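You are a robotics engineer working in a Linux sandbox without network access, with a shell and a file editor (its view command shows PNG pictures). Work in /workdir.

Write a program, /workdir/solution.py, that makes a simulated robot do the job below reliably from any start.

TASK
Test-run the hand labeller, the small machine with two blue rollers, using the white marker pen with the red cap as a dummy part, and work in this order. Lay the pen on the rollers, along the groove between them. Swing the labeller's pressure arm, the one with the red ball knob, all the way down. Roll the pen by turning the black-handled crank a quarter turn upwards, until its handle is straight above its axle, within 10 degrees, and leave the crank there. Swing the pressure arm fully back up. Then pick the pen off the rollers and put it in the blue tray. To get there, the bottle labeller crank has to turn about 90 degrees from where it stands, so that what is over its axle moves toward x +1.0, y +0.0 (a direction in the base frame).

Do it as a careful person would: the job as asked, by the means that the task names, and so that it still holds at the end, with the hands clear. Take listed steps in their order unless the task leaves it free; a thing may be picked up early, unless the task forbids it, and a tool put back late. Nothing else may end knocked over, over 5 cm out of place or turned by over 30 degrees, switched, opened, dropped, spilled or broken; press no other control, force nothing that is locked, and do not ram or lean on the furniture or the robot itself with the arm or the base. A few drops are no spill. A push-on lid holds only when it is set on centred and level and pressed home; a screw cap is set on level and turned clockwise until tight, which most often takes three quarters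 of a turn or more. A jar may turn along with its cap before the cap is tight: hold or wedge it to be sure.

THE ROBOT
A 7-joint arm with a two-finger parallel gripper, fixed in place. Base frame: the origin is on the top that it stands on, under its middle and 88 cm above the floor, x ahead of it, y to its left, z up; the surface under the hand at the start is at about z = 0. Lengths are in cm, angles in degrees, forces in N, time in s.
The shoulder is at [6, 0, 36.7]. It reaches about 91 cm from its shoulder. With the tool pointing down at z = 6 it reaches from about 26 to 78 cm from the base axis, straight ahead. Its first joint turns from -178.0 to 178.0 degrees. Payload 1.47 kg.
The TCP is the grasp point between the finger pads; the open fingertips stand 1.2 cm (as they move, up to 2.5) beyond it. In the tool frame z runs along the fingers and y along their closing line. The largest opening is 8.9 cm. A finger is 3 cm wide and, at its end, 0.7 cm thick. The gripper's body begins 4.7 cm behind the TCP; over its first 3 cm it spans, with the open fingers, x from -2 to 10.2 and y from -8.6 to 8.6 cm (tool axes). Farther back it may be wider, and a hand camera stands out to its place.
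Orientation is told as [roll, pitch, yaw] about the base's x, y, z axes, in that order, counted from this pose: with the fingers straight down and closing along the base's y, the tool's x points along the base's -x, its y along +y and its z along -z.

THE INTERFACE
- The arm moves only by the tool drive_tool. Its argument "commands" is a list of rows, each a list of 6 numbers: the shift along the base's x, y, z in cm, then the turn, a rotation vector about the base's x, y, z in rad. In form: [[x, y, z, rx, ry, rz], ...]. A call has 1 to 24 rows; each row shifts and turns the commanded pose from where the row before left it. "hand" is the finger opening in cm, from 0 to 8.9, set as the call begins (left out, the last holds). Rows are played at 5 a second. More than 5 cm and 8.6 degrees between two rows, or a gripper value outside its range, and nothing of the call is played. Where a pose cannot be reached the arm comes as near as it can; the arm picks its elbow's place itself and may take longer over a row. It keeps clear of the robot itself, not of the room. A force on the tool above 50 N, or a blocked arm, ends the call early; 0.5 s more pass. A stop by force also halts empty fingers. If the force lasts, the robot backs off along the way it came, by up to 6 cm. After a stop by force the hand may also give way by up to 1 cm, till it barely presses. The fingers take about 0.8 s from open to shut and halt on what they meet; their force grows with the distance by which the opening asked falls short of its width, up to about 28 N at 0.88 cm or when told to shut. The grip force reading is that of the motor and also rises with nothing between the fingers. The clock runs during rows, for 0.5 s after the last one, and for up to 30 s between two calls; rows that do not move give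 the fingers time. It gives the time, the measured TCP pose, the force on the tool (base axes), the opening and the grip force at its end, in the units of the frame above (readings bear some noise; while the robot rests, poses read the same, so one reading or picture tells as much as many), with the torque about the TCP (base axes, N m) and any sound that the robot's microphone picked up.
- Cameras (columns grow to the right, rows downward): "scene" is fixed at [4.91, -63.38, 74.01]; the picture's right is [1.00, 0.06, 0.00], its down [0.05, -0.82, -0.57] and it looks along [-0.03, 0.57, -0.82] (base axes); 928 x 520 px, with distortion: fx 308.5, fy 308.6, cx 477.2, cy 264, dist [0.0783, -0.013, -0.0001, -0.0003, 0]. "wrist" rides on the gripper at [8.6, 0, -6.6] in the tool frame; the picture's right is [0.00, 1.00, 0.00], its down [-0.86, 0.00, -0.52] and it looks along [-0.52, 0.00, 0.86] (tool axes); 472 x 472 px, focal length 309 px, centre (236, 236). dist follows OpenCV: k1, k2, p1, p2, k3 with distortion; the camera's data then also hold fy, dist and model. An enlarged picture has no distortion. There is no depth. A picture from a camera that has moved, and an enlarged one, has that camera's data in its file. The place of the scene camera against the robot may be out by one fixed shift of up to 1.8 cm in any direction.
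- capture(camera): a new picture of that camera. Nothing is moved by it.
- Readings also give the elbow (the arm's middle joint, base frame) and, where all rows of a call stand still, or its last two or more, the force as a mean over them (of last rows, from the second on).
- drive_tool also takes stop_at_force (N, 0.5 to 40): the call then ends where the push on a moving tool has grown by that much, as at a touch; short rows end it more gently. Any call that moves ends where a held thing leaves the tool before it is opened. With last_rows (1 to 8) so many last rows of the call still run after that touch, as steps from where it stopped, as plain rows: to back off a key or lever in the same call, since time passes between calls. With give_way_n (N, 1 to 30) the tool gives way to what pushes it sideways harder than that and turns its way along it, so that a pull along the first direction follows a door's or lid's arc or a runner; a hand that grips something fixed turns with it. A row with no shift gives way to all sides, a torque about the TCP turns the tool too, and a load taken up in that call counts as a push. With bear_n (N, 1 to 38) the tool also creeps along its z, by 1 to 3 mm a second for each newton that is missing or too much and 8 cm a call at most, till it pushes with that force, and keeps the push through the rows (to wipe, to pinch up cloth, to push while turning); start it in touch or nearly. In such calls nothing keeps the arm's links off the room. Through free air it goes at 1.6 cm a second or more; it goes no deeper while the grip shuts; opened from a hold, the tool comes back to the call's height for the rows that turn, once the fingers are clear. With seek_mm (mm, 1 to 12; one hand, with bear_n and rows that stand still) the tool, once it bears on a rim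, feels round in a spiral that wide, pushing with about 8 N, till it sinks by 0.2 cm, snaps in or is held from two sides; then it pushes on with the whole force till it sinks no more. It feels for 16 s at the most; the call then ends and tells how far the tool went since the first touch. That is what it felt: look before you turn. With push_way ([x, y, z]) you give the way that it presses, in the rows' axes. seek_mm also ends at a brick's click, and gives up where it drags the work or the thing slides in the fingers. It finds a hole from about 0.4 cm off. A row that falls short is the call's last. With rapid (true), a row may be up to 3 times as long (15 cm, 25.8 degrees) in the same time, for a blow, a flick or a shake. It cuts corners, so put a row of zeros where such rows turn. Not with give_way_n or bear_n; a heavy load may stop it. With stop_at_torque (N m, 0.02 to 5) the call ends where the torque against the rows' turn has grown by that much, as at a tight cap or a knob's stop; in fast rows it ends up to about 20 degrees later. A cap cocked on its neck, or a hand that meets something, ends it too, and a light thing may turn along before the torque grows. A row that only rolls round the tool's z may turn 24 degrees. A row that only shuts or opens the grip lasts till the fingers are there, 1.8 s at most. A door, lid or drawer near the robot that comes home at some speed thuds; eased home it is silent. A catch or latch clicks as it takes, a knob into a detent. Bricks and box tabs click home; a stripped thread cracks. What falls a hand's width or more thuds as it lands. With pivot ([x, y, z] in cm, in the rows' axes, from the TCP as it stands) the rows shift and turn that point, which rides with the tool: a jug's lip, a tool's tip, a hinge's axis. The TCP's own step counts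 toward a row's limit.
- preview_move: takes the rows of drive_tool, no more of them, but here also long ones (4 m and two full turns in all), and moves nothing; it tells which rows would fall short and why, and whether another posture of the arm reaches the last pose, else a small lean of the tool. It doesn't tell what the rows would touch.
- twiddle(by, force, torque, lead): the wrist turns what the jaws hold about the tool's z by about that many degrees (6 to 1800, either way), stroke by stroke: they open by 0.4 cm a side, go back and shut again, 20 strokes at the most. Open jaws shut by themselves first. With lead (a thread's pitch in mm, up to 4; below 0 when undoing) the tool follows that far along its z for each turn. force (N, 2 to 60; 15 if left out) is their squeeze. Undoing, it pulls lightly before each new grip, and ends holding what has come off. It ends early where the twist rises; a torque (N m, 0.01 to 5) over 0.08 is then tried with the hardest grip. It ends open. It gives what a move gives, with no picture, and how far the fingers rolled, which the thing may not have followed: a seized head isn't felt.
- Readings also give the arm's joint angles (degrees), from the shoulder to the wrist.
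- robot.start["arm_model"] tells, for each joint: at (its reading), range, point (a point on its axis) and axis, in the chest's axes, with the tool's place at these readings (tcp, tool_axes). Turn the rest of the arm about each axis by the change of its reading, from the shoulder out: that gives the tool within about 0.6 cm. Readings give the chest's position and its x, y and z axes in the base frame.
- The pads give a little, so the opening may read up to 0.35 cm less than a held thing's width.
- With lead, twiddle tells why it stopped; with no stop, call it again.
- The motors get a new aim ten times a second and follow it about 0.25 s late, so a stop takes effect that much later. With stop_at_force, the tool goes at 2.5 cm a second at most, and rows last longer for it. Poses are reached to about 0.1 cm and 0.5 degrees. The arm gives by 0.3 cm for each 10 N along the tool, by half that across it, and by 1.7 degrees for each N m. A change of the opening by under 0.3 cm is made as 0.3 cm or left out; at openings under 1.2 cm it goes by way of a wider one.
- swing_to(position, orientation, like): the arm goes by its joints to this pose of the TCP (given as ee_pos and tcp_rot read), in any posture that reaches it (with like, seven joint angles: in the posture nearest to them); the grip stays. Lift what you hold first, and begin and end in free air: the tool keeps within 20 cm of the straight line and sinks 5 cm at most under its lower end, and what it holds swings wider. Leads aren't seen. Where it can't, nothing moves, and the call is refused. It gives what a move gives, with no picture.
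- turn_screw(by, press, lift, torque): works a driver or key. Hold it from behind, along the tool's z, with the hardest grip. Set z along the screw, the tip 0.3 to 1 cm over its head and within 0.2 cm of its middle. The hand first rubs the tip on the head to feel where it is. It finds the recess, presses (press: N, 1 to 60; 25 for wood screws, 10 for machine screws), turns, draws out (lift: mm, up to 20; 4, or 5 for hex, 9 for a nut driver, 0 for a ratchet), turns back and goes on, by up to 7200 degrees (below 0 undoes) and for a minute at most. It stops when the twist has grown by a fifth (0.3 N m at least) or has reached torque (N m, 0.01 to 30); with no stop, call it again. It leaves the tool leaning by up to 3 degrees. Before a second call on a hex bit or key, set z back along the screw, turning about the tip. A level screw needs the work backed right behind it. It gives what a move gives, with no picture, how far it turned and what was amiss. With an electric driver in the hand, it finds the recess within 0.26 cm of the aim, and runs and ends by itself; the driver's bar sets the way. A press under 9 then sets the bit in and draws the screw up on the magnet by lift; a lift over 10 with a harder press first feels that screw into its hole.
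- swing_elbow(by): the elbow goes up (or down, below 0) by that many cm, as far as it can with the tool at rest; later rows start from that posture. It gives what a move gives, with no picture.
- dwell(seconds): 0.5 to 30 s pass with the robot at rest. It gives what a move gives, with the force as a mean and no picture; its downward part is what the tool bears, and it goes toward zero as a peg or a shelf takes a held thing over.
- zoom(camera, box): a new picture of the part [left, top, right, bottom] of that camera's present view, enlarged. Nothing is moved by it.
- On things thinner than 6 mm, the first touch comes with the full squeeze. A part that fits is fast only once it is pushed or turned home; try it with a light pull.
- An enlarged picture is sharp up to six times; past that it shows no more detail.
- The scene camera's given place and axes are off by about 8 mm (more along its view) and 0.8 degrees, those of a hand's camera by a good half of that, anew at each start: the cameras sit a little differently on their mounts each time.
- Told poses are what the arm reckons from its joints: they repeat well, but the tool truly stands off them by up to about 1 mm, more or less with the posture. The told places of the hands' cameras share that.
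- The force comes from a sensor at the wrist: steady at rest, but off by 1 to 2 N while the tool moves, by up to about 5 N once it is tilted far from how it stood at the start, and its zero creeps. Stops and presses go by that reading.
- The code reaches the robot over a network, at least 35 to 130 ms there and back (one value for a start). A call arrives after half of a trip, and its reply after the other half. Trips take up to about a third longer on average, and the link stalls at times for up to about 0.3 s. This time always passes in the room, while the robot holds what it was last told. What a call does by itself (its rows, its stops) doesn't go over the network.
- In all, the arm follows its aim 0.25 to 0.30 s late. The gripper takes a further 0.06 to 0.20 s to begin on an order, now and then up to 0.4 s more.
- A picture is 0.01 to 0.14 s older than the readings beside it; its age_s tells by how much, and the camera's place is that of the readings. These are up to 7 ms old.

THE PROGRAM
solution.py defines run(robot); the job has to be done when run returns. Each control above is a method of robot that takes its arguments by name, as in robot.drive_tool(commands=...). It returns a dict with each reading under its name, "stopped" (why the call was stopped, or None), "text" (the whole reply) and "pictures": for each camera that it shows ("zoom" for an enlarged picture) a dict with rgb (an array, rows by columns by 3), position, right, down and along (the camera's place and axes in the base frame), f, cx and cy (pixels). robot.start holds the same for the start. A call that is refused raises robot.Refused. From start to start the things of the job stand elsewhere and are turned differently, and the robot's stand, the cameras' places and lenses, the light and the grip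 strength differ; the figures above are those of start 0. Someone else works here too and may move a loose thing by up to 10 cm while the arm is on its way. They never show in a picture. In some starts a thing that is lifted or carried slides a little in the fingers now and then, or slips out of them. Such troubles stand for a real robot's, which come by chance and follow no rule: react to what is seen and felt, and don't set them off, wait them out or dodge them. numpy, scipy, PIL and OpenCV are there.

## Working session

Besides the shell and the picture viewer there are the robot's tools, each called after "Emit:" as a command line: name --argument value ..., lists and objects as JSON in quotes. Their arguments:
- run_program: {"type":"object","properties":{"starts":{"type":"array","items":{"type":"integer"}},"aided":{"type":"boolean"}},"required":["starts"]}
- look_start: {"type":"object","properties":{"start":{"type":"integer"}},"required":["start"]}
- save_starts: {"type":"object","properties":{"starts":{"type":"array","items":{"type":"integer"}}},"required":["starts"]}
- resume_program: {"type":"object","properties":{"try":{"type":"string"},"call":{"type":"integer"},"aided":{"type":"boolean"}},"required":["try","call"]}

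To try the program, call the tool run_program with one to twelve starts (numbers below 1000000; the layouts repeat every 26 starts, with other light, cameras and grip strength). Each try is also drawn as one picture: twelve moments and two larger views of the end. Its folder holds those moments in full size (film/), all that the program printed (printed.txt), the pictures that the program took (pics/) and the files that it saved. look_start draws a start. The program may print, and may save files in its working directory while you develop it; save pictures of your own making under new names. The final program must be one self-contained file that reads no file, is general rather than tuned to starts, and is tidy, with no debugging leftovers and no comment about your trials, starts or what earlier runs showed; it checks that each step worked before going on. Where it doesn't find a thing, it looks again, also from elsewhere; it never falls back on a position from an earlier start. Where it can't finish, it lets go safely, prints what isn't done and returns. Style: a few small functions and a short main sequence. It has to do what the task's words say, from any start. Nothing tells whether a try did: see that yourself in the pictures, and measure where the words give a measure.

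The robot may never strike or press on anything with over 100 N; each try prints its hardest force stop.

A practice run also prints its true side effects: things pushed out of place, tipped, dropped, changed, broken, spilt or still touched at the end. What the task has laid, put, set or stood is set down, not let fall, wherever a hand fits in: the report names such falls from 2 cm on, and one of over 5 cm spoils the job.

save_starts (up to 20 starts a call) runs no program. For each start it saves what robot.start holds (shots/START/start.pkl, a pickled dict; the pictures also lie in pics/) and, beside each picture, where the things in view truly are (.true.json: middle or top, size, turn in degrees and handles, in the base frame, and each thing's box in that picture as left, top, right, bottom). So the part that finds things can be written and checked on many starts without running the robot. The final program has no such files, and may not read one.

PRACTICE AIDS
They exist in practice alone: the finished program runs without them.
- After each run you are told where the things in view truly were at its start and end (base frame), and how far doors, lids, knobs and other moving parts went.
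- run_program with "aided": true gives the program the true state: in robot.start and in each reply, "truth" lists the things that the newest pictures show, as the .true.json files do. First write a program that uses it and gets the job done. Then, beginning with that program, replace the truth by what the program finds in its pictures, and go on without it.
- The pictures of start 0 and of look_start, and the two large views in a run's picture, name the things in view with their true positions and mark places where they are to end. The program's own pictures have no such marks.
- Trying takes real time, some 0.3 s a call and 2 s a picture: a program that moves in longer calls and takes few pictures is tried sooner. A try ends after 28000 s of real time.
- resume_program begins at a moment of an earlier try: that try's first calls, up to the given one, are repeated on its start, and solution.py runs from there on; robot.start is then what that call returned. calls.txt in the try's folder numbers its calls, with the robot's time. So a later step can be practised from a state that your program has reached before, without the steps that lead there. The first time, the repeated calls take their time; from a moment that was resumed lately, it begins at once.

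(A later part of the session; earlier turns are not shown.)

```bash
cd /workdir && cat build.sh mk.sh mkx.sh && wc -l src/* && cat src/a_head.py src/b_vision.py
```

```text
cat src/a_head.py src/b_vision.py src/c_arm.py src/d_job.py src/e_take.py > solution.py
if [ "$1" = final ]; then sed -i '/# DBG$/d' solution.py; fi
python -m py_compile solution.py
# experiment build: library + stdin
sh build.sh; cat >> solution.py
sh build.sh; cat dev/x.py >> solution.py; cat >> solution.py; python -m py_compile solution.py
  156 src/a_head.py
  228 src/b_vision.py
  116 src/c_arm.py
  297 src/d_job.py
  104 src/e_take.py
  901 total
"""Test-run of the hand labeller with the marker pen as a dummy part.

The labeller's frame lies on the bench under the middle of the rollers: u points to the
machine's back, v along the rollers away from the crank, z up. Units are cm, degrees and N.
"""
from collections import namedtuple
from contextlib import suppress
from itertools import product

import cv2
import numpy as np
from scipy.optimize import least_squares
from scipy.spatial.transform import Rotation

U, V, UP = np.eye(3)

SHOULDER = np.array([6.0, 0.0, 36.7])
ARM_SPAN, HAND_LENGTH, WRIST_OFFSET = 64.9, 24.7, 7.6
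CAMERA = np.array([8.6, 0.0, -6.6])
FINGERTIP, PAD_HALF_WIDTH = 2.48, 1.5
HUB_RADIUS, HUB_HEIGHT = 35.0, 45.0

ROLLER_U, ROLLER_Z, ROLLER_RADIUS, ROLLER_END = 2.07, 6.0, 1.33, 6.8
GROOVE, LEDGE = np.array([0.0, 0.0, 6.78]), np.array([3.3, 0.0, 7.85])
LEVER_PIVOT, LEVER_KNOB = np.array([7.2, 0.0, 13.4]), np.array([3.7, 0.0, 11.0])
KNOB_RADIUS, LEVER_UP, LEVER_DOWN = 1.3, 0.0, 85.0
CRANK_AXLE, CRANK_HANDLE = np.array([-2.07, -14.5, 6.0]), np.array([-4.5, 0.0, 0.0])
HANDLE_WIDTH, CRANK_UP = 2.24, 90.0
PEN_RADIUS, PEN_END, PEN_ON_ROLLERS = 0.87, 6.75, 7.9
CAP, PLUG, RED_RADIUS = (2.03, 6.55), (-6.0, -6.75), 0.82
TRAY_RIM = 5.0

# Solid parts as boxes, each from its lowest to its highest corner, in their own frames.
MACHINE = np.array([
    [[-3.4, -7.0, 4.6], [3.4, 7.0, 7.3]],
    [[-5.5, 7.0, 0.0], [8.5, 7.7, 7.5]],
    [[-5.5, -7.7, 0.0], [8.5, -7.0, 7.5]],
    [[-7.7, -16.3, 4.8], [-1.0, -7.7, 7.2]],
    [[-3.2, -16.3, 4.8], [-1.0, -9.5, 11.7]],
    [[5.9, -8.2, 18.5], [13.0, 8.2, 26.0]],
    [[5.9, 6.8, 0.0], [13.0, 8.2, 22.0]],
    [[5.9, -8.2, 0.0], [13.0, -6.8, 22.0]]])
TRAY_WALLS = np.array([
    [[9.3, -8.5, 0.0], [11.0, 8.5, 5.0]], [[-11.0, -8.5, 0.0], [-9.3, 8.5, 5.0]],
    [[-11.0, 6.8, 0.0], [11.0, 8.5, 5.0]], [[-11.0, -8.5, 0.0], [11.0, -6.8, 5.0]]])

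RED, ROLLER_BLUE, TRAY_BLUE = (-12, 12), (200, 214), (215, 232)

Pen = namedtuple("Pen", "centre axis")


class Trouble(Exception):
    """A step cannot go on."""


class Dropped(Trouble):
    """The pen has left the fingers."""


# ---------------------------------------------------------------- geometry

def turn(axis, degrees):
    return Rotation.from_rotvec(np.radians(degrees) * np.asarray(axis)).as_matrix()


def wrap(degrees):
    return (degrees + 180) % 360 - 180


def bearing(vector):
    return np.degrees(np.arctan2(vector[1], vector[0]))


def unit(vector):
    return vector / np.linalg.norm(vector, axis=-1, keepdims=True)


def tool(heading, lean=0.0):
    """Fingers down, the camera's side towards `heading`, the fingers leaning to that side."""
    return turn(UP, heading) @ turn(V, -lean) @ np.diag([1.0, -1.0, -1.0])


def reachable(position, axes, margin=1.5):
    wrist = position - HAND_LENGTH * axes[:, 2] - SHOULDER
    across = np.linalg.norm(np.cross(wrist, axes[:, 2])) - WRIST_OFFSET
    return np.hypot(wrist @ axes[:, 2], across) < ARM_SPAN - margin


def leaned_out(axes, target, offset):
    """The pose that has the tool's point `offset` at `target`, leaned outward as reach demands."""
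    hinge = unit(np.cross(target - SHOULDER, UP))
    for degrees in range(0, 46, 3):
        leaned = turn(hinge, degrees) @ axes
        if reachable(target - leaned @ offset, leaned):
            return target - leaned @ offset, leaned
    raise Trouble("the place is out of reach")


def viewpoint(target, axes, distance):
    """The pose from which the wrist camera sees `target` well clear of the fingers."""
    return leaned_out(axes, target, CAMERA + distance * np.array([-0.4, 0.0, 0.92]))


def to_polar(position, axes):
    """A pose as radius, azimuth, height, spin against the radius, and swing out of plumb."""
    hinge = np.cross(-UP, axes[:, 2])
    swing = hinge / np.sinc(np.arccos(np.clip(-axes[2, 2], -1, 1)) / np.pi)
    heading = bearing(Rotation.from_rotvec(-swing).apply(axes[:, 0]))
    out = position - SHOULDER
    return np.r_[np.hypot(*out[:2]), bearing(out), position[2], wrap(heading - bearing(out)), swing]


def from_polar(polar):
    radius, azimuth, height, spin = polar[:4]
    position = turn(UP, azimuth) @ [radius, 0, height] + SHOULDER * [1, 1, 0]
    return position, Rotation.from_rotvec(polar[4:]).as_matrix() @ tool(azimuth + spin)


class Frame:
    """A place on the bench with a yaw."""

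    def __init__(self, x, y, yaw):
        self.origin, self.yaw, self.axes = np.array([x, y, 0.0]), yaw, turn(UP, yaw)

    def point(self, local):
        return self.origin + np.asarray(local) @ self.axes.T

    def local(self, point):
        return (point - self.origin) @ self.axes

    def meets(self, boxes, points, margin=0.4):
        local = self.local(points)[:, None]
        return ((local > boxes[:, 0] - margin) & (local < boxes[:, 1] + margin)).all(axis=2).any()


def grid(xs, ys, zs):
    return np.stack(np.meshgrid(xs, ys, zs, indexing="ij"), axis=-1).reshape(-1, 3)


def hand_points(position, axes):
    """Points on the nearly shut hand, all but its fingertips."""
    fingers = [grid([-1.5, 0, 1.5], [-y, y], z) for y, z in
               ((2.5, 0.5), (2.8, -0.7), (3.8, -2.2), (4.9, -3.5), (5.6, -4.8), (6.3, -6), (6.3, -8.5))]
    body = grid([-3.7, 0, 3.7], [-5.3, 0, 5.3], [-6.5, -9, -12, -15])
    camera = grid([6, 7.5, 9, 10.5], [-2.3, 0, 2.3], -6.3)
    return position + np.concatenate(fingers + [body, camera, grid(-5.5, [-2, 2], -8)]) @ axes.T


def knob_at(angle):
    return LEVER_PIVOT + turn(V, -angle) @ LEVER_KNOB


def handle_at(angle):
    return CRANK_AXLE + turn(V, angle) @ CRANK_HANDLE


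# ---------------------------------------------------------------- pictures

class View:
    """A white-balanced picture and its camera, corrected by `mount` (shift, then turn)."""

    def __init__(self, picture, mount=np.zeros(6)):
        self.told = np.array(picture["position"]), np.stack(
            [picture["right"], picture["down"], picture["along"]], axis=1)
        self.focal, self.middle = picture["f"], np.array([picture["cx"], picture["cy"]]) - 0.5
        self.lens = picture.get("dist", np.zeros(2))[:2]
        self.remount(mount)
        rgb = cv2.GaussianBlur(picture["rgb"].astype(np.float32) / 255, (0, 0), 0.6)
        high, low = rgb.max(axis=2), rgb.min(axis=2)
        grey = rgb[(high - low < 0.3 * high) & (high > 0.2) & (high < 0.96)]
        if len(grey) > 500:
            rgb /= np.median(grey / grey.mean(axis=1, keepdims=True), axis=0)
        self.hue, self.saturation, self.value = cv2.split(cv2.cvtColor(rgb, cv2.COLOR_RGB2HSV))

    def remount(self, mount):
        position, axes = self.told
        self.position = position + axes @ mount[:3]
        self.axes = axes @ Rotation.from_rotvec(mount[3:], degrees=True).as_matrix()

    def mask(self, colour):
        hue_fits = (self.hue - colour[0]) % 360 < colour[1] - colour[0]
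        return (hue_fits & (self.saturation > 0.33) & (self.value > 0.1)).astype(np.uint8)

    def rays(self, pixels):
        flat = (pixels - self.middle) / self.focal
        return unit(np.c_[flat, np.ones(len(flat))] @ self.axes.T)

    def sample(self, image, points):
        """The image's values where the points show, NaN where they are out of view."""
        local = (points - self.position) @ self.axes
        flat = local[..., :2] / np.maximum(local[..., 2:], 0.01)
        square = (flat ** 2).sum(axis=-1, keepdims=True)
        bent = flat * (1 + self.lens[0] * square + self.lens[1] * square ** 2)
        column, row = np.moveaxis(np.rint(bent * self.focal + self.middle), -1, 0)
        seen = (square[..., 0] < 4.5) & (column >= 0) & (row >= 0)
        seen &= (column < image.shape[1]) & (row < image.shape[0])
        values = np.full(seen.shape, np.nan)
        values[seen] = image[row[seen].astype(int), column[seen].astype(int)]
        return values

    def outline(self, colour, near, radius):
        """Pixels on the edge of that colour, within `radius` of the point `near`."""
        mask = cv2.morphologyEx(self.mask(colour), cv2.MORPH_OPEN, np.ones((3, 3), np.uint8))
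        contours, _ = cv2.findContours(mask, cv2.RETR_EXTERNAL, cv2.CHAIN_APPROX_NONE)
        pixels = np.concatenate([np.zeros((0, 1, 2)), *contours])[:, 0]
        inside = ((pixels > 1) & (pixels < np.array(mask.shape[::-1]) - 2)).all(axis=1)
        away = np.linalg.norm(np.cross(self.rays(pixels), near - self.position), axis=1)
        return pixels[inside & (away < radius)]


def patches(view, colour, height, smallest, largest):
    """Middles of the patches of that colour and area (cm2) on a level plane round the robot."""
    cell, line = 0.4, np.arange(-100, 100, 0.4)
    plane = view.sample(view.mask(colour), grid(line + SHOULDER[0], line, height)) > 0
    plane = cv2.morphologyEx(plane.reshape(len(line), -1).astype(np.uint8), cv2.MORPH_CLOSE,
                             np.ones((5, 5), np.uint8))
    _, _, stats, middles = cv2.connectedComponentsWithStats(plane)
    return [middle[::-1] * cell + line[0] + SHOULDER[:2]
            for area, middle in zip(stats[1:, cv2.CC_STAT_AREA] * cell ** 2, middles[1:])
            if smallest < area < largest]


def best_match(view, marks, around, span, step, yaws):
    """The score and frame at which the marks (image, points, weight) agree best with the view."""
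    line = np.arange(-span, span + step / 2, step)
    places = grid(around[0] + line, around[1] + line, 0)
    scores = np.zeros((len(yaws), len(places)))
    for row, yaw in zip(scores, yaws):
        for image, points, weight in marks:
            values = view.sample(image, places[:, None] + points @ turn(UP, yaw).T)
            row += weight * np.nan_to_num(values).mean(axis=1)
    best_yaw, best_place = np.unravel_index(scores.argmax(), scores.shape)
    return scores.max(), Frame(*places[best_place, :2], yaws[best_yaw])


def soft(mask, sigma=1.0):
    return cv2.GaussianBlur(mask.astype(np.float32), (0, 0), sigma)


def halo(mask, pixels):
    """1 on the mask, fading within some pixels of it."""
    return np.exp(-(cv2.distanceTransform(1 - mask, cv2.DIST_L2, 3) / pixels) ** 2)


def roller_marks(view):
    blue, along = soft(view.mask(ROLLER_BLUE)), np.linspace(-6, 6, 7)
    rollers = grid([-2.5, -1.7, 1.7, 2.5], along, ROLLER_Z + 0.3)
    around = np.r_[grid([-2, 2], [-8.5, 8.5], ROLLER_Z), grid([-5.5, 5.5], [-4, 0, 4], ROLLER_Z)]
    return [(blue, rollers, 1.0), (blue, around, -1.0), (blue, grid(0, along, ROLLER_Z), -0.1)]


def spot_labeller(view):
    """Rough frames of a pair of blue rollers with a red knob behind it, the likeliest first."""
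    marks = roller_marks(view) + [(halo(view.mask(RED), 4), knob_at(LEVER_UP)[None], 0.5)]
    found = [best_match(view, marks, middle, 4, 0.8, np.arange(0, 360, 4))
             for middle in patches(view, ROLLER_BLUE, ROLLER_Z, 25, 260)]
    print("labeller scores", [round(float(s), 2) for s, _ in found])  # DBG
    return [frame for score, frame in sorted(found, key=lambda f: -f[0]) if score > 1.02]


def spot_tray(view, least=0.72):
    """Frames of blue rectangles of the tray's size, the likeliest first."""
    blue = soft(view.mask(TRAY_BLUE), 2)
    inside = grid(np.linspace(-10, 10, 7), np.linspace(-7.5, 7.5, 5), TRAY_RIM)
    around = np.r_[grid([-13.5, 13.5], [-8, -4, 0, 4, 8], TRAY_RIM),
                   grid([-10, -5, 0, 5, 10], [-11, 11], TRAY_RIM)]
    marks = [(blue, inside, 1.0), (blue, around, -1.0)]
    found = [best_match(view, marks, middle, 7, 0.7, np.arange(0, 180, 5))
             for middle in patches(view, TRAY_BLUE, TRAY_RIM, 150, 800)]
    print("tray scores", [round(float(s), 2) for s, _ in found])  # DBG
    return [frame for score, frame in sorted(found, key=lambda f: -f[0]) if score > least]


def spot_pen(view):
    """Level pens on the bench or as high as the rollers, told by cap and plug, the likeliest first."""
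    red, found = view.mask(RED), []
    for height in (PEN_RADIUS, PEN_ON_ROLLERS):
        beside = np.r_[grid([-6, -3, 0, 3, 6], [-2.5, 2.5], height), grid([-8, -4.5, 1, 8], 0, height)]
        marks = [(soft(red), grid(np.linspace(2.5, 6.1, 5), [-0.4, 0.4], height), 1.0),
                 (soft(red), beside, -2.0), (halo(red, 1.5), grid(-6.35, 0, height), 0.5)]
        for middle in patches(view, RED, height, 3, 30):
            score, frame = best_match(view, marks, middle, 6, 0.4, np.arange(0, 360, 4))
            found.append((score, Pen(frame.point(height * UP), frame.axes[:, 0])))
    print("pen scores", [(round(float(s), 2), float(p.centre[2])) for s, p in found if s > 1])  # DBG
    return [pen for score, pen in sorted(found, key=lambda f: -f[0]) if score > 1.1]


def miss_cylinder(view, rays, start, end, radius):
    """How far each ray passes outside a cylinder's coat, or its end face at `end`; below 0 inside."""
    axis, offset = unit(end - start), view.position - start
    cosine = rays @ axis
    across = rays - cosine[:, None] * axis
    sine = np.linalg.norm(across, axis=1)
    sideways = np.abs(np.cross(across, axis) @ offset) / sine
    along = offset @ axis - cosine * (across @ offset) / sine ** 2
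    slant = cosine / sine * np.sqrt(np.maximum(radius ** 2 - sideways ** 2, 0))
    beyond = np.maximum(slant - along, along - np.abs(slant) - np.linalg.norm(end - start))
    return np.maximum(sideways - radius, beyond * sine)


def fit_edges(misses, spread):
    """Offsets of about `spread` that bring the edges onto a model, and the share that fits."""
    def residuals(x, scale):
        miss = misses(x * spread) / scale
        return np.r_[miss / np.sqrt(1 + miss ** 2), x]

    x = np.zeros(len(spread))
    for scale in (0.6, 0.25, 0.1):
        x = least_squares(residuals, x, args=(scale,), max_nfev=25).x
    left = np.abs(misses(x * spread))
    return x * spread, (left < 0.15).sum() / max(len(left), 100)


def fit_labeller(views, frame):
    """The labeller's frame and the wrist camera's mounting error from views of the rollers."""
    edges = [view.outline(ROLLER_BLUE, frame.point(GROOVE), 9) for view in views]

    def moved(x):
        return Frame(*(frame.origin[:2] + x[:2]), frame.yaw + x[2])

    def misses(x):
        rollers = [moved(x).point(grid(u, [-ROLLER_END - x[3], ROLLER_END + x[3]], ROLLER_Z))
                   for u in (-ROLLER_U, ROLLER_U)]
        result = []
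        for view, pixels in zip(views, edges):
            view.remount(x[5:])
            rays = view.rays(pixels)
            result.append(np.minimum(*[miss_cylinder(view, rays, *ends, ROLLER_RADIUS + x[4])
                                       for ends in rollers]))
        return np.concatenate(result)

    x, share = fit_edges(misses, np.r_[2, 2, 5, 0.03, 0.03, [0.3] * 3, [0.2] * 3])
    print("fit labeller", moved(x).origin.round(2), round(moved(x).yaw, 2), x[3:].round(2), round(share, 2))  # DBG
    return (moved(x), x[5:]) if share > 0.55 else (None, None)


def fit_pen(view, pen):
    """The pen near a guess, from the outlines of its cap and plug; None if it isn't there."""
    edges = [view.rays(view.outline(RED, pen.centre + np.mean(part) * pen.axis, radius))
             for part, radius in ((CAP, 4.2), (PLUG, 3.0))]
    side = unit(np.cross(UP, pen.axis))

    def moved(x):
        return Pen(pen.centre + x[:3], unit(pen.axis + x[3] * side + x[4] * UP))

    def misses(x):
        centre, axis = moved(x)
        return np.concatenate([miss_cylinder(view, rays, *(centre + np.outer(part, axis)), RED_RADIUS)
                               for rays, part in zip(edges, (CAP, PLUG))])

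    if min(map(len, edges)) < 15:
        return None
    x, share = fit_edges(misses, np.array([1, 1, 0.3, 0.2, 0.05]))
    print("fit pen", moved(x).centre.round(2), moved(x).axis.round(3), round(share, 2))  # DBG
    return moved(x) if share > 0.5 else None


def lever_angle(view, labeller):
    """The pressure arm's angle, from where the red knob shows on its arc; None if unseen."""
    angles = np.arange(LEVER_UP - 10, LEVER_DOWN + 10, 0.5)
    knobs = labeller.point([knob_at(angle) for angle in angles])
    rays = view.rays(view.outline(RED, labeller.point(knob_at(LEVER_DOWN / 2)), 11))
    misses = np.linalg.norm(np.cross(rays[:, None], knobs - view.position), axis=2) - KNOB_RADIUS
    votes = np.exp(-(misses / 0.2) ** 2).sum(axis=0)
    girth = 2 * np.pi * KNOB_RADIUS * view.focal / np.linalg.norm(knobs - view.position, axis=1)
    print("lever", angles[votes.argmax()], round((votes / girth).max(), 2))  # DBG
    return angles[votes.argmax()] if (votes / girth).max() > 0.3 else None


def crank_angle(view, labeller):
    """The crank's angle above level, from where its black handle stands out; None if unseen."""
    angles = np.arange(-25, 125, 1.0)
    grips = labeller.point([handle_at(angle) + grid(0, [-0.8, -0.3, 0.2], 0) for angle in angles])
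    sideways = unit(np.cross(labeller.axes[:, 1], grips - view.position))

    def shade(*offsets):
        return np.mean([view.sample(view.value, grips + offset * sideways) for offset in offsets], axis=(0, 2))

    outside = np.minimum(shade(-1.2, -1.35), shade(1.2, 1.35))
    contrast = np.nan_to_num(1 - shade(-1.0, -0.85, -0.4, 0.4, 0.85, 1.0) / (outside + 0.01))
    print("crank", angles[contrast > contrast.max() - 0.08], contrast.max().round(2))  # DBG
    return np.median(angles[contrast > contrast.max() - 0.08]) if contrast.max() > 0.25 else None
```

```bash
cd /workdir && cat src/c_arm.py src/d_job.py
```

```text
# ---------------------------------------------------------------- the arm

class Arm:
    """The robot with its latest readings, the pose last asked of it and the pen it holds, in tool axes."""

    def __init__(self, robot):
        self.robot, self.mount, self.held = robot, np.zeros(6), None
        self.read(robot.start)
        self.aim = self.position, self.axes

    def read(self, reply):
        self.position = np.array(reply["ee_pos"], float)
        self.axes = Rotation.from_euler("xyz", reply["tcp_rot"], degrees=True).as_matrix() @ tool(180)
        self.force, self.torque = np.array(reply["ft_force"]), np.array(reply["wrist_torque"])
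        self.gap, self.wrist_joint = reply["finger_gap"], reply["joint angles"][6]
        self.reply = reply  # DBG

    def look(self, camera="wrist"):
        picture = self.robot.capture(camera=camera)["pictures"][camera]
        return View(picture, self.mount if camera == "wrist" else np.zeros(6))

    def corner(self, across=0.0):
        """Where the pads' lowest corner is, `across` along the closing line."""
        return self.position + self.axes @ [-PAD_HALF_WIDTH, across, FINGERTIP]

    def grip(self, opening):
        self.read(self.robot.drive_tool(commands=[[0] * 6] * 2, hand=opening))

    def pinch(self, pen):
        """Shut the fingers on that pen; whether they have it."""
        self.grip(0)
        if 1.35 < self.gap < 2.15:
            self.held = Pen((pen.centre - self.position) @ self.axes, pen.axis @ self.axes)
        return self.held is not None

    def release(self):
        self.held = None
        self.grip(2.7)

    def follow(self, poses, step=4.0, degrees=7.5, pressing=False, **options):
        """Drive through the poses; False if a touch (stop_at_force) ended the move.

        While `pressing` the arm is bent, so rows count from its aim instead of from its pose.
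        """
        position, axes = self.aim if pressing else (self.position, self.axes)
        rows = []
        for next_position, next_axes in poses:
            shift = next_position - position
            twist = Rotation.from_matrix(next_axes @ axes.T).as_rotvec()
            count = int(max(np.linalg.norm(shift) / step, np.degrees(np.linalg.norm(twist)) / degrees)) + 1
            rows += [(np.r_[shift, twist] / count).tolist()] * count
            position, axes = next_position, next_axes
        rows.append([0] * 6)
        self.aim = position, axes
        for first in range(0, len(rows), 24):
            reply = self.robot.drive_tool(commands=rows[first:first + 24], **options)
            self.read(reply)
            if reply["stopped"] or "out of reach" in reply["text"]:
                print("   stop:", reply["stopped"] or reply["text"][:300], self.position, self.force)  # DBG
                self.aim = self.position, self.axes
                if "left the tool" in (reply["stopped"] or ""):
                    self.held = None
                    raise Dropped("what was held left the fingers")
                if reply["stopped"] and "stop_at_force" in options:
                    return False
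                raise Trouble(reply["stopped"] or "a pose is out of reach")
        return True

    def move(self, position, axes=None, **options):
        return self.follow([(position, self.axes if axes is None else axes)], **options)

    def polar(self):
        polar = to_polar(self.position, self.axes)
        if abs(polar[3]) > 150 and polar[3] * self.wrist_joint > 0:
            polar[3] -= 360 * np.sign(polar[3])
        return polar

    def sweep(self, stations, **options):
        """Drive round the base through polar stations, so that the wrist never winds up."""
        poses, start = [], self.polar()
        for end in stations:
            change = np.abs(end - start)
            length = np.hypot(change[0], change[2]) + np.radians(change[1]) * max(start[0], end[0])
            angle = abs((end - start)[[1, 3]].sum()) + np.degrees(np.linalg.norm(change[4:]))
            count = int(max(length / 3.9, angle / 7.4)) + 1
            poses += [from_polar(polar) for polar in np.linspace(start, end, count + 1)[1:]]
            start = end
        self.follow(poses, **options)

    def travel(self, position, axes, **options):
        self.sweep([to_polar(position, axes)], **options)

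    def via_hub(self, goal, **options):
        """Draw in, swing round high and close to the base, and reach out to the polar `goal`."""
        hubs = [np.r_[HUB_RADIUS, polar[1], HUB_HEIGHT, polar[3], 0, 0, 0] for polar in (self.polar(), goal)]
        self.sweep(hubs + [goal], **options)

    def approach(self, position, axes):
        """Go to a pose in free air: straight on if it is near, else by way of the hub."""
        if np.linalg.norm(position - self.position) < 32:
            self.travel(position, axes)
        else:
            self.via_hub(to_polar(position, axes))


def survey(arm):
    """Pictures from where the arm is, then from all round the base."""
    yield arm.look()
    yield arm.look("scene")
    _, azimuth, _, spin = arm.polar()[:4]
    for next_azimuth in sorted(range(-105, 106, 30), key=lambda a: abs(a - azimuth)):
        arm.via_hub(np.r_[HUB_RADIUS, next_azimuth, HUB_HEIGHT, np.copysign(155, spin), 0, 0, 0])
        yield arm.look()
        yield arm.look("scene")


# ---------------------------------------------------------------- finding things

def in_the_open(labeller, point, front=-15):
    """Whether the point is on the free part of the bench, before the row of machines."""
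    return labeller.local(point)[0] < front and 22 < np.hypot(*(point - SHOULDER)[:2]) < 88


def far_side(labeller):
    """The heading along the rollers that points away from the robot."""
    return labeller.yaw - np.copysign(90, labeller.local(SHOULDER)[1])


def measure_labeller(arm, labeller):
    """Look at the rollers from three sides, which also calibrates the wrist camera."""
    sideways = turn(labeller.axes[:, 1], -15) @ tool(far_side(labeller), 12)
    views = []
    for axes in (tool(labeller.yaw + 180, -15), sideways, tool(labeller.yaw, 40)):
        pose = viewpoint(labeller.point(GROOVE), axes, 30)
        if views:
            arm.travel(*pose)
        else:
            arm.via_hub(to_polar(*pose), hand=6)
        views.append(arm.look())
        print("view", arm.reply["joint angles"], arm.reply["elbow"])  # DBG
        if len(views) == 1:
            yaws = labeller.yaw + np.arange(-14, 15, 2)
            _, labeller = best_match(views[0], roller_marks(views[0]), labeller.origin, 6, 0.5, yaws)
        labeller, mount = fit_labeller(views, labeller)
        if labeller is None:
            return None
    arm.mount = mount
    return labeller


def find_labeller(arm):
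    for view in survey(arm):
        for rough in spot_labeller(view)[:1]:
            labeller = measure_labeller(arm, rough)
            if labeller:
                return labeller
    raise Trouble("the labeller was not found")


def find_tray(arm, labeller):
    for view in survey(arm):
        for rough in [tray for tray in spot_tray(view) if in_the_open(labeller, tray.origin)][:1]:
            axes = tool(bearing(rough.origin - SHOULDER), 35)
            arm.via_hub(to_polar(*viewpoint(rough.point(TRAY_RIM * UP), axes, 45)))
            for tray in spot_tray(arm.look(), least=0.85):
                if np.linalg.norm(tray.origin - rough.origin) < 16:
                    return tray
    raise Trouble("the tray was not found")


def likely_pens(view, labeller):
    """The pens in the view that lie before the machines or on top of the rollers."""
    def likely(centre):
        if centre[2] > TRAY_RIM:
            return np.all(np.abs(labeller.local(centre)[:2]) < [6, 9])
        return in_the_open(labeller, centre, front=-4)

    return [pen for pen in spot_pen(view) if likely(pen.centre)]


def find_pen(arm, labeller):
    """Spot the pen, then measure it from close above."""
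    for view in survey(arm):
        for guess in likely_pens(view, labeller)[:1]:
            arm.approach(*viewpoint(guess.centre, turn(labeller.axes[:, 1], -12) @ tool(far_side(labeller), 15), 32))
            close = arm.look()
            for pen in likely_pens(close, labeller):
                pen = fit_pen(close, pen)
                if pen:
                    return pen
    raise Trouble("the pen was not found")


def pen_lying_at(view, labeller, place):
    """The pen, if it lies along the rollers at that place of the labeller, either way round."""
    for way in (1, -1):
        pen = fit_pen(view, Pen(labeller.point(place), way * labeller.axes[:, 1]))
        if pen and np.all(np.abs(labeller.local(pen.centre) - place) < [0.7, 0.8, 0.8]) \
                and abs(pen.axis @ labeller.axes[:, 1]) > np.cos(np.radians(7)):
            return pen
    return None


# ---------------------------------------------------------------- handling the pen

def corner_pose(point, axes, across=0.0):
    """The pose that puts the pads' lowest corner, `across` along the closing line, at `point`."""
    return point - axes @ [-PAD_HALF_WIDTH, across, FINGERTIP], axes


def pinch_pose(centre, axes):
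    """The pose that has a level pen with this centre just within the pads' lowest corner."""
    along = unit(np.cross(UP, axes[:, 1]) * np.sign(np.cross(UP, axes[:, 1]) @ axes[:, 0]))
    down = np.cross(along, axes[:, 1])
    return corner_pose(centre + (0.65 - 0.9 * abs(axes[2, 1])) * down - along, axes)


def groove_lean(labeller, least):
    """The smallest lean along the rollers at which the groove is in reach."""
    for lean in range(least, 41, 2):
        if reachable(*pinch_pose(labeller.point(GROOVE), tool(far_side(labeller), lean))):
            return lean
    raise Trouble("the rollers are out of reach")


def held_pen(arm):
    """Where the pen now is in the fingers, in the base frame."""
    pen = fit_pen(arm.look(), Pen(arm.position + arm.axes @ arm.held.centre, arm.axes @ arm.held.axis))
    if arm.gap < 1.0:
        arm.held = None
        raise Dropped("the pen is not in the fingers")
    if pen:
        arm.held = Pen((pen.centre - arm.position) @ arm.axes, pen.axis @ arm.axes)
    print("in hand", arm.held.centre.round(2), arm.held.axis.round(3))  # DBG
    return Pen(arm.position + arm.axes @ arm.held.centre, arm.axes @ arm.held.axis)


def plan_grasp(pen, lean, camera_at_cap, obstacles):
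    """The plainest pinch on the lying pen that is in reach and clear of the (frame, boxes) given."""
    azimuth = bearing(pen.centre - SHOULDER)
    centre = pen.centre if pen.centre[2] > 1.2 else np.r_[pen.centre[:2], PEN_RADIUS]
    choices = product((True, False), range(-24, 25, 4), (0, -1.5, 1.5, -3, 3, -4.5))
    for at_cap, roll, shift in sorted(choices, key=lambda c: 9 * (c[0] != camera_at_cap) + abs(c[1]) + 2 * abs(c[2])):
        heading = azimuth + np.clip(wrap(bearing(pen.axis) + 180 * (not at_cap) - azimuth), -168, 168)
        axes = turn(turn(UP, heading) @ U, roll) @ tool(heading, lean)
        position, _ = pinch_pose(centre + shift * pen.axis, axes)
        path = np.concatenate([hand_points(position - back * axes[:, 2], axes) for back in range(0, 12, 2)])
        if reachable(position, axes, 1.0) and not any(frame.meets(boxes, path) for frame, boxes in obstacles):
            print("plan", at_cap, roll, shift)  # DBG
            return position, axes
    raise Trouble("the pen lies where the hand cannot get at it")


def fetch_pen(arm, labeller, lean, obstacles):
    """Find the lying pen, pinch it and lift it, if possible so that the cap will point away from the crank."""
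    camera_at_cap = wrap(far_side(labeller) - labeller.yaw) > 0
    for _ in range(5):
        pen = find_pen(arm, labeller)
        position, axes = plan_grasp(pen, lean, camera_at_cap, obstacles)
        above = position - 13 * axes[:, 2]
        arm.sweep([to_polar(above + 3 * UP, axes), to_polar(above, axes)], hand=3)
        for back in (3, 0):
            pen = fit_pen(arm.look(), pen)
            if pen is None:
                break
            closer, closer_axes = plan_grasp(pen, lean, camera_at_cap, obstacles)
            if np.linalg.norm(closer - position) > 2 or np.trace(closer_axes.T @ axes) < 2.9:
                break
            position, axes = closer, closer_axes
            arm.move(position - back * axes[:, 2], axes, step=2 if back else 0.5, **({} if back else {"stop_at_force": 6}))
        else:
            if arm.pinch(pen):
                print("grasp", (arm.position - position).round(2), arm.gap, arm.force)  # DBG
                arm.move(arm.position + max(3, 11.5 - pen.centre[2]) * unit(UP - axes[:, 2]), step=2)
                return
        arm.move(above, hand=3)
    raise Trouble("the pen could not be picked up")


def before_rollers(labeller, axes, height=11.5):
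    """A pose in front of the rollers, from which the hand gets in under the pressure arm."""
    return pinch_pose(labeller.point([-9, 0, height]), axes)


def set_in_groove(arm, labeller, lean):
    """Centre the held pen between the side plates, lower it to a touch and let go."""
    along = labeller.axes[:, 1]
    axes = turn(along, -3) @ tool(far_side(labeller), lean)
    arm.travel(*before_rollers(labeller, axes))
    arm.move(*pinch_pose(labeller.point([0, 0, 10]), axes), step=2)
    for nudge in (0, 0.25, -0.25, 0.5, -0.5):
        pen = held_pen(arm)
        levelling = Rotation.from_rotvec(np.cross(pen.axis, along) * np.sign(pen.axis @ along)).as_matrix()
        offset = levelling @ (arm.position - pen.centre)
        print("held", labeller.local(pen.centre).round(2), (pen.axis @ labeller.axes).round(3))  # DBG
        arm.move(labeller.point([0, nudge, 8.9]) + offset, levelling @ arm.axes, step=0.7, degrees=3)
        arm.move(labeller.point([0, nudge, 6.6]) + offset, step=0.2, stop_at_force=3.5)
        print("touch", labeller.local(arm.position - offset).round(2), arm.corner()[2].round(2), arm.force, arm.torque)  # DBG
        if min((arm.position - offset)[2] - 0.55, arm.corner()[2]) < 7.45:
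            arm.release()
            arm.move(arm.position + 2 * UP, step=1)
            return
        arm.move(arm.position + 1.5 * UP, step=1)
    raise Trouble("the pen does not go in between the side plates")


def back_out(arm, labeller, height):
    """Leave the rollers to the front, then rise."""
    front = arm.position - labeller.axes[:, 0] * max(0, labeller.local(arm.position)[0] + 8)
    arm.follow([(front, arm.axes), (np.r_[front[:2], height], arm.axes)], step=2.5)


def lay_pen(arm, labeller):
    lean = groove_lean(labeller, least=10)
    for _ in range(4):
        try:
            fetch_pen(arm, labeller, lean, [(labeller, MACHINE)])
            set_in_groove(arm, labeller, lean)
        except Dropped:
            arm.release()
        laid = pen_lying_at(arm.look(), labeller, GROOVE)
        back_out(arm, labeller, 24)
        if laid:
            return
    raise Trouble("the pen does not lie in the groove")


# ---------------------------------------------------------------- working the machine

def knob_axes(labeller):
    """The most upright hand, closing about along the rollers, that reaches the knob."""
    towards = np.sign(-labeller.local(SHOULDER)[1])
    for heading, lean in ((0, 35), (0, 45), (0, 55), (10, 55), (20, 55), (25, 60), (32, 60), (40, 60)):
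        axes = tool(labeller.yaw + towards * heading, lean)
        if reachable(labeller.point(knob_at(LEVER_UP - 10)), axes):
            return axes
    raise Trouble("the pressure arm is out of reach")


def swing_lever(arm, labeller, start, goal):
    """Take the knob and swing the pressure arm on to its stop, until it is seen to be there."""
    axes, way = knob_axes(labeller), np.sign(goal - start)

    def pose(angle, back=0.4):
        return labeller.point(knob_at(angle)) - back * axes[:, 2], axes

    def reached():
        spoke = labeller.local(arm.position + 0.4 * arm.axes[:, 2]) - LEVER_PIVOT
        return bearing(spoke[[0, 2]]) - bearing(LEVER_KNOB[[0, 2]])

    arm.travel(labeller.point([-10, 0, 31]), axes, hand=5.5)
    arm.move(*pose(start, 8))
    angle = lever_angle(arm.look(), labeller)
    for _ in range(3):
        if angle is None or way * (goal - angle) < 3:
            break
        arm.follow([pose(angle, 8), pose(angle)], step=1.5)
        arm.grip(0)
        print("knob grip", arm.gap, arm.force, arm.reply["finger_force"])  # DBG
        with suppress(Dropped):
            arm.follow([pose(a) for a in np.linspace(angle, goal, int(abs(goal - angle) / 3) + 2)], pressing=True)
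            for beyond in np.arange(2.5, 21, 2.5):
                print("knob", beyond, round(reached(), 1), arm.gap, (arm.force @ labeller.axes).round(1))  # DBG
                if way * (reached() - goal) > 1 or np.linalg.norm(arm.force) > 42:
                    break
                arm.move(*pose(goal + way * beyond), pressing=True)
            print("knob end", round(reached(), 1), arm.gap, (arm.force @ labeller.axes).round(1))  # DBG
            arm.move(arm.position, axes, pressing=True, step=0.5)
        arm.grip(5.5)
        arm.move(arm.position - 8 * axes[:, 2], axes, step=2.5)
        angle = lever_angle(arm.look(), labeller)
    arm.move(labeller.point([-10, 0, 31]))
    if angle is None or way * (goal - angle) >= 3:
        raise Trouble("the pressure arm is not at its stop")


def turn_crank(arm, labeller):
    """Cage the handle loosely and lead it up until it is seen to stand above the axle."""
    axes = turn(labeller.axes[:, 1], -40) @ tool(labeller.yaw - 90)

    def pose(angle, back=1.0):
        return labeller.point(handle_at(angle)) - back * axes[:, 2], axes

    def lag(way):
        """By how many degrees the pushing pad is still short of the handle's upright place."""
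        short = (labeller.point(handle_at(CRANK_UP)) - arm.position) @ -arm.axes[:, 1] * way
        return np.degrees((short + (arm.gap - HANDLE_WIDTH) / 2) / (4.5 * np.cos(np.radians(40))))

    arm.travel(labeller.point([-15, -8, 24]), axes, hand=4.5)
    arm.move(*pose(0, 10))
    angle = crank_angle(arm.look(), labeller)
    for _ in range(3):
        if angle is None or abs(angle - CRANK_UP) < 6:
            break
        way, aim = np.sign(CRANK_UP - angle), CRANK_UP
        arm.follow([pose(angle, 10), pose(angle)], step=2)
        arm.grip(HANDLE_WIDTH + 0.35)
        print("crank grip", arm.gap, arm.force)  # DBG
        arm.follow([pose(a) for a in np.linspace(angle, aim, int(abs(aim - angle) / 5) + 2)], pressing=True)
        while lag(way) > 1.5 and abs(aim - CRANK_UP) < 35:
            print("crank lag", aim, lag(way), arm.gap, (arm.force @ labeller.axes).round(1))  # DBG
            aim += way * min(lag(way), 8)
            arm.move(*pose(aim), pressing=True, step=0.3)
        print("crank lag", aim, lag(way), arm.gap, (arm.force @ labeller.axes).round(1))  # DBG
        arm.move(arm.position, axes, pressing=True, step=0.3)
        arm.grip(4.5)
        arm.move(*pose(CRANK_UP, 10), step=2.5)
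        angle = crank_angle(arm.look(), labeller)
    arm.move(labeller.point([-15, -8, 24]))
    if angle is None or abs(angle - CRANK_UP) >= 8:
        raise Trouble("the crank's handle is not above its axle")
```

```bash
cd /workdir && cat src/e_take.py; cat dev/x.py; cat dev/rep.py; cat dev/mos.py
```

```text
# ---------------------------------------------------------------- off the rollers, into the tray

def tips_pose(labeller, u, z, tilt, ahead=0.0):
    """The pose, tilted to the front, whose fingertips are at u and z, `ahead` of their middle."""
    lean = groove_lean(labeller, least=0)
    upright = tool(far_side(labeller), lean)
    v = -upright[:, 0] @ labeller.axes[:, 1] * (0.5 if lean else PAD_HALF_WIDTH)
    across = -np.copysign(ahead, upright[:, 1] @ labeller.axes[:, 0])
    return corner_pose(labeller.point([u, v, z]), turn(labeller.axes[:, 1], -tilt) @ upright, across)


def roll_out(arm, labeller):
    """Lead the pen over the idle roller with the front fingertip, pressing it towards that roller's axle."""
    opening, radius = 1.9, 2.65
    arm.move(*tips_pose(labeller, -0.85, 8.4, 5, opening / 2), step=1, hand=opening)
    path = [(-0.85, 7.6, 5), (-0.85, 7.05, 5)] + [
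        (ROLLER_U - radius * np.cos(np.radians(angle)), ROLLER_Z + radius * np.sin(np.radians(angle)), angle / 4.4)
        for angle in range(23, 104, 4)]
    arm.follow([tips_pose(labeller, *place, opening / 2) for place in path], step=0.3, pressing=True)


def take_pen(arm, labeller):
    """The groove is too deep for the pads, so roll the pen up against the peel plate and pinch it there."""
    above = tips_pose(labeller, 2.1, 9.7, 22)
    arm.travel(*before_rollers(labeller, above[1]), hand=4)
    for _ in range(10):
        arm.move(*above, step=2, hand=4)
        view = arm.look()
        pen = pen_lying_at(view, labeller, LEDGE)
        if pen:
            arm.move(*tips_pose(labeller, 2.7, 7.6, 17), step=0.3, degrees=1, stop_at_force=6)
            print("ledge", labeller.local(arm.corner()).round(2), (arm.force @ labeller.axes).round(1))  # DBG
            if arm.pinch(Pen(pen.centre + labeller.axes @ [-0.7, 0, 0.3], pen.axis)):
                print("closed", arm.gap, (arm.force @ labeller.axes).round(1))  # DBG
                arm.move(*tips_pose(labeller, 1.2, 9.6, 17), step=0.7)
                break
        elif pen_lying_at(view, labeller, GROOVE):
            roll_out(arm, labeller)
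        else:
            break


def tray_pose(arm, tray):
    """The most upright pose that lays the held pen level on the tray's floor, clear of the walls."""
    centre, axis = arm.held
    lean = np.degrees(np.arctan(axis[2] / axis[0]))
    azimuth, spin = bearing(tray.origin - SHOULDER), arm.polar()[3]
    shifts = (-3, -1.5, 0, 1.5, 3)

    def cost(choice):
        new_spin, roll, x, y = choice
        askew = np.sin(np.radians(azimuth + new_spin - tray.yaw))
        return abs(roll) + 2 * np.hypot(x, y) + abs(new_spin - spin) / 30 + 10 * askew ** 2

    for new_spin, roll, x, y in sorted(product(range(-140, 141, 10), range(-32, 33, 4), shifts, shifts), key=cost):
        along, place = turn(UP, azimuth + new_spin) @ U, tray.point([x, y, PEN_RADIUS + 0.3])
        axes = turn(along, roll) @ tool(azimuth + new_spin, lean)
        position = place - axes @ centre
        pen = place + np.outer(np.linspace(-PEN_END, PEN_END, 7), along)
        if reachable(position, axes, 1.0) and not tray.meets(TRAY_WALLS, pen, 1.4) \
                and not tray.meets(TRAY_WALLS, hand_points(position, axes), 0.7):
            print("tray plan", new_spin, roll, x, y)  # DBG
            return position, axes
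    raise Trouble("the tray is out of reach")


def set_in_tray(arm, labeller, tray):
    """Carry the pen over, check that the tray still stands there, lower the pen to a touch and let go."""
    for _ in range(3):
        position, axes = tray_pose(arm, tray)
        arm.travel(*leaned_out(axes, position + 16 * UP, np.zeros(3)))
        seen = spot_tray(arm.look(), least=0.4)
        print("tray seen", [(t.origin - tray.origin).round(1) for t in seen])  # DBG
        if seen and np.linalg.norm(seen[0].origin - tray.origin) < 2:
            held_pen(arm)
            position, axes = tray_pose(arm, tray)
            arm.travel(position + 8 * UP, axes)
            arm.move(position + 1.5 * UP, axes, step=2)
            arm.move(position - 1.0 * UP, axes, step=0.25, stop_at_force=3.5)
            print("tray touch", (arm.position - position).round(2), arm.force)  # DBG
            if arm.position[2] < position[2] + 1.4:
                arm.release()
                arm.move(*leaned_out(axes, position + 16 * UP, np.zeros(3)), step=2)
                return tray
            arm.move(position + 16 * UP, step=2)
        tray = find_tray(arm, labeller)
    raise Trouble("the pen could not be set down in the tray")


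def run(robot):
    arm = Arm(robot)
    try:
        labeller = find_labeller(arm)
        lay_pen(arm, labeller)
        swing_lever(arm, labeller, LEVER_UP, LEVER_DOWN)
        turn_crank(arm, labeller)
        swing_lever(arm, labeller, LEVER_DOWN, LEVER_UP)
        tray = find_tray(arm, labeller)
        print("tray", tray.origin.round(1), tray.yaw)  # DBG
        arm.via_hub(to_polar(*before_rollers(labeller, tool(far_side(labeller), 20), 22)))
        take_pen(arm, labeller)
        set_in_tray(arm, labeller, tray)
    except (Trouble, robot.Refused) as trouble:
        print("Not done:", trouble)

KNOWN = {2: ((40.1, 57.07, 89.82), (-.44, .24, .54, .1, -.16, -.07)), 24: ((57., 59.86, .48), (-.78, .34, .65, -.05, -.08, -.29)),
         1: ((57.03, -40.05, -.25), (-.3, -.59, .22, .09, -.1, .19))}
class X:
    def __init__(s, robot, start):
        s.robot = robot; s.arm = Arm(robot); s.arm.read(robot.dwell(seconds=.5)); s.arm.aim = s.arm.position, s.arm.axes
        s.L = Frame(*KNOWN[start][0]); s.arm.mount = np.array(KNOWN[start][1]); s.gap = 3.0; s.v = 0; s.setup(0, 0)
        s.rest, s.rest_t = s.arm.force, s.arm.torque
    def setup(s, lean, yaw):
        h = far_side(s.L); s.up = tool(h - yaw * np.sign(wrap(h - s.L.yaw)), lean)
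        s.across = -np.sign(s.up[:, 1] @ s.L.axes[:, 0]) / 2
        s.v0 = -np.sign(s.up[:, 0] @ s.L.axes[:, 1]) * (1.5 if lean == 0 else 0.0)
    def pose(s, u, z, t, gap):
        return corner_pose(s.L.point([u, s.v0 + s.v, z]), turn(s.L.axes[:, 1], -t) @ s.up, s.across * gap)
    def go(s, u, z, t, gap=None, step=.15, pressing=True, **o):
        if gap is not None and gap != s.gap: o['hand'] = gap; s.gap = gap
        s.aim = [u, z, t]
        return s.arm.follow([s.pose(u, z, t, s.gap)], step=step, degrees=1.5 if step < .9 else 6, pressing=pressing, **o)
    def by(s, du=0, dz=0, dt=0, dg=0, **o):
        s.go(s.aim[0] + du, s.aim[1] + dz, s.aim[2] + dt, round(s.gap + dg, 2), **o)
    def ready(s, u, t, gap, z=7.9):
        s.go(u, z, t, gap, step=1, pressing=False); s.arm.read(s.robot.dwell(seconds=.5)); s.rest, s.rest_t = s.arm.force, s.arm.torque
    def F(s): return ((s.arm.force - s.rest) @ s.L.axes) * [-1, 1, 1]
    def tip(s): return s.L.local(s.arm.corner(s.across * s.arm.gap)) - [0, s.v0 + s.v, 0]
    def back(s):
        a = s.arm; r = a.corner(s.across * a.gap) - a.position
        return -(((a.torque - s.rest_t) * 100 - np.cross(r, a.force - s.rest)) @ s.L.axes[:, 1]) / (2.07 - s.tip()[0])
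    def s(s):
        return '(%.2f,%.2f)F%.0f,%.0f,%.0f b%.1f' % (*s.tip()[[0, 2]], *s.F(), s.back())
    def truth(s):
        return {t['name']: t for t in s.robot.capture(camera='wrist').get('truth', [])}
    def t(s):
        T = s.truth(); p = T.get('marker pen'); c = s.L.local(np.array(p['centre']))
        return 'p(%.1f,%.1f)r%d i%.0f' % (c[0], c[2], p['tilt'], T.get('bottle labeller idle roller', {}).get('now', 0))
    def bear(s, i, f, k=.04, most=.2):
        for _ in range(8):
            m = f - s.F()[i]
            if m < .8: break
            d = min(k * m, most); s.by(du=d * (i == 0), dz=-d * (i == 2))
    def reset(s):
        up = s.up, s.across, s.v0; s.setup(0, 0)
        s.go(-1.0, 8.2, 3, 0.0, step=1, pressing=False)
        s.arm.follow([s.pose(-1.0, 7.45, 3, 0), s.pose(1.0, 7.45, 3, 0), s.pose(1.0, 8.4, 4, 0)], step=.25)
        s.up, s.across, s.v0 = up
class Y(X):
    roll = 0
    def setup(s, lean, yaw): s.v0 = 0; s.across = 0
    def pose(s, u, z, t, gap):
        axes = turn(s.L.axes[:, 1], t) @ turn(s.L.axes[:, 0], s.roll) @ tool(s.L.yaw + 180)
        return corner_pose(s.L.point([u, s.v, z]), axes, s.across * gap)
def arc(x, g, rho):
    u, z = 2.07 - rho * np.cos(np.radians(g)), 6 + rho * np.sin(np.radians(g))
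    return u, z, max(5, np.degrees(np.arctan2(u + x.gap / 2 - .1, 20.6 - z)) + 1)
def along(x, g0, g1, rho):
    gs = np.linspace(g0, g1, int(abs(g1 - g0) / 4) + 2)[1:]
    x.arm.follow([x.pose(*arc(x, g, rho), x.gap) for g in gs], step=.3, degrees=3, pressing=True); x.aim = list(arc(x, g1, rho))
def strokes(x, n, rho=2.7):
    for i in range(n):
        x.ready(-.9, 5, 1.9, z=7.7)
        x.arm.follow([x.pose(-.85, 7.2, 5, 1.9), x.pose(*arc(x, 23, rho), 1.9)], step=.25, pressing=True); out = [x.s()]
        along(x, 23, 36, rho); out += [x.s(), x.t()]
        along(x, 36, 52, rho); out += [x.s(), x.t()]
        print(i, ' '.join(out))
        if np.hypot(*x.F()[[0, 2]]) > 2: return True
def run(robot):
    x = X(robot, START); arm, L = x.arm, x.L; O = L.origin.copy()
    global roll_out
    inner = roll_out
    def roll_out(a, l):
        inner(a, l); print('  stroke', x.t())
    for du, dz in OFFS:
        L.origin = O + L.axes @ [du, 0, dz]
        print('##', du, dz, x.t())
        take_pen(arm, L); print('  held', arm.held is not None, x.t())
        if arm.held is None: break
        L.origin = O
        back_out(arm, L, 12); set_in_groove(arm, L, groove_lean(L, 10)); back_out(arm, L, 12)
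import sys,glob
from PIL import Image
run=sys.argv[1]; kind=sys.argv[2] if len(sys.argv)>2 else 'wrist'
fs=sorted(glob.glob(f'/workdir/runs/{run}*/pics/*{kind}.png'))
if len(sys.argv)>3: fs=eval('fs['+sys.argv[3]+']')
sz=int(sys.argv[4]) if len(sys.argv)>4 else 360
n=min(len(fs),max(1,1500//sz)); ims=[Image.open(f) for f in fs]
h=int(sz*ims[0].height/ims[0].width)
W=Image.new('RGB',(sz*n,h*((len(fs)+n-1)//n)))
for i,im in enumerate(ims): W.paste(im.resize((sz,h),Image.LANCZOS),((i%n)*sz,(i//n)*h))
W.save('/workdir/pics/m0.png'); print([f.split('/')[-1][:3] for f in fs])
```

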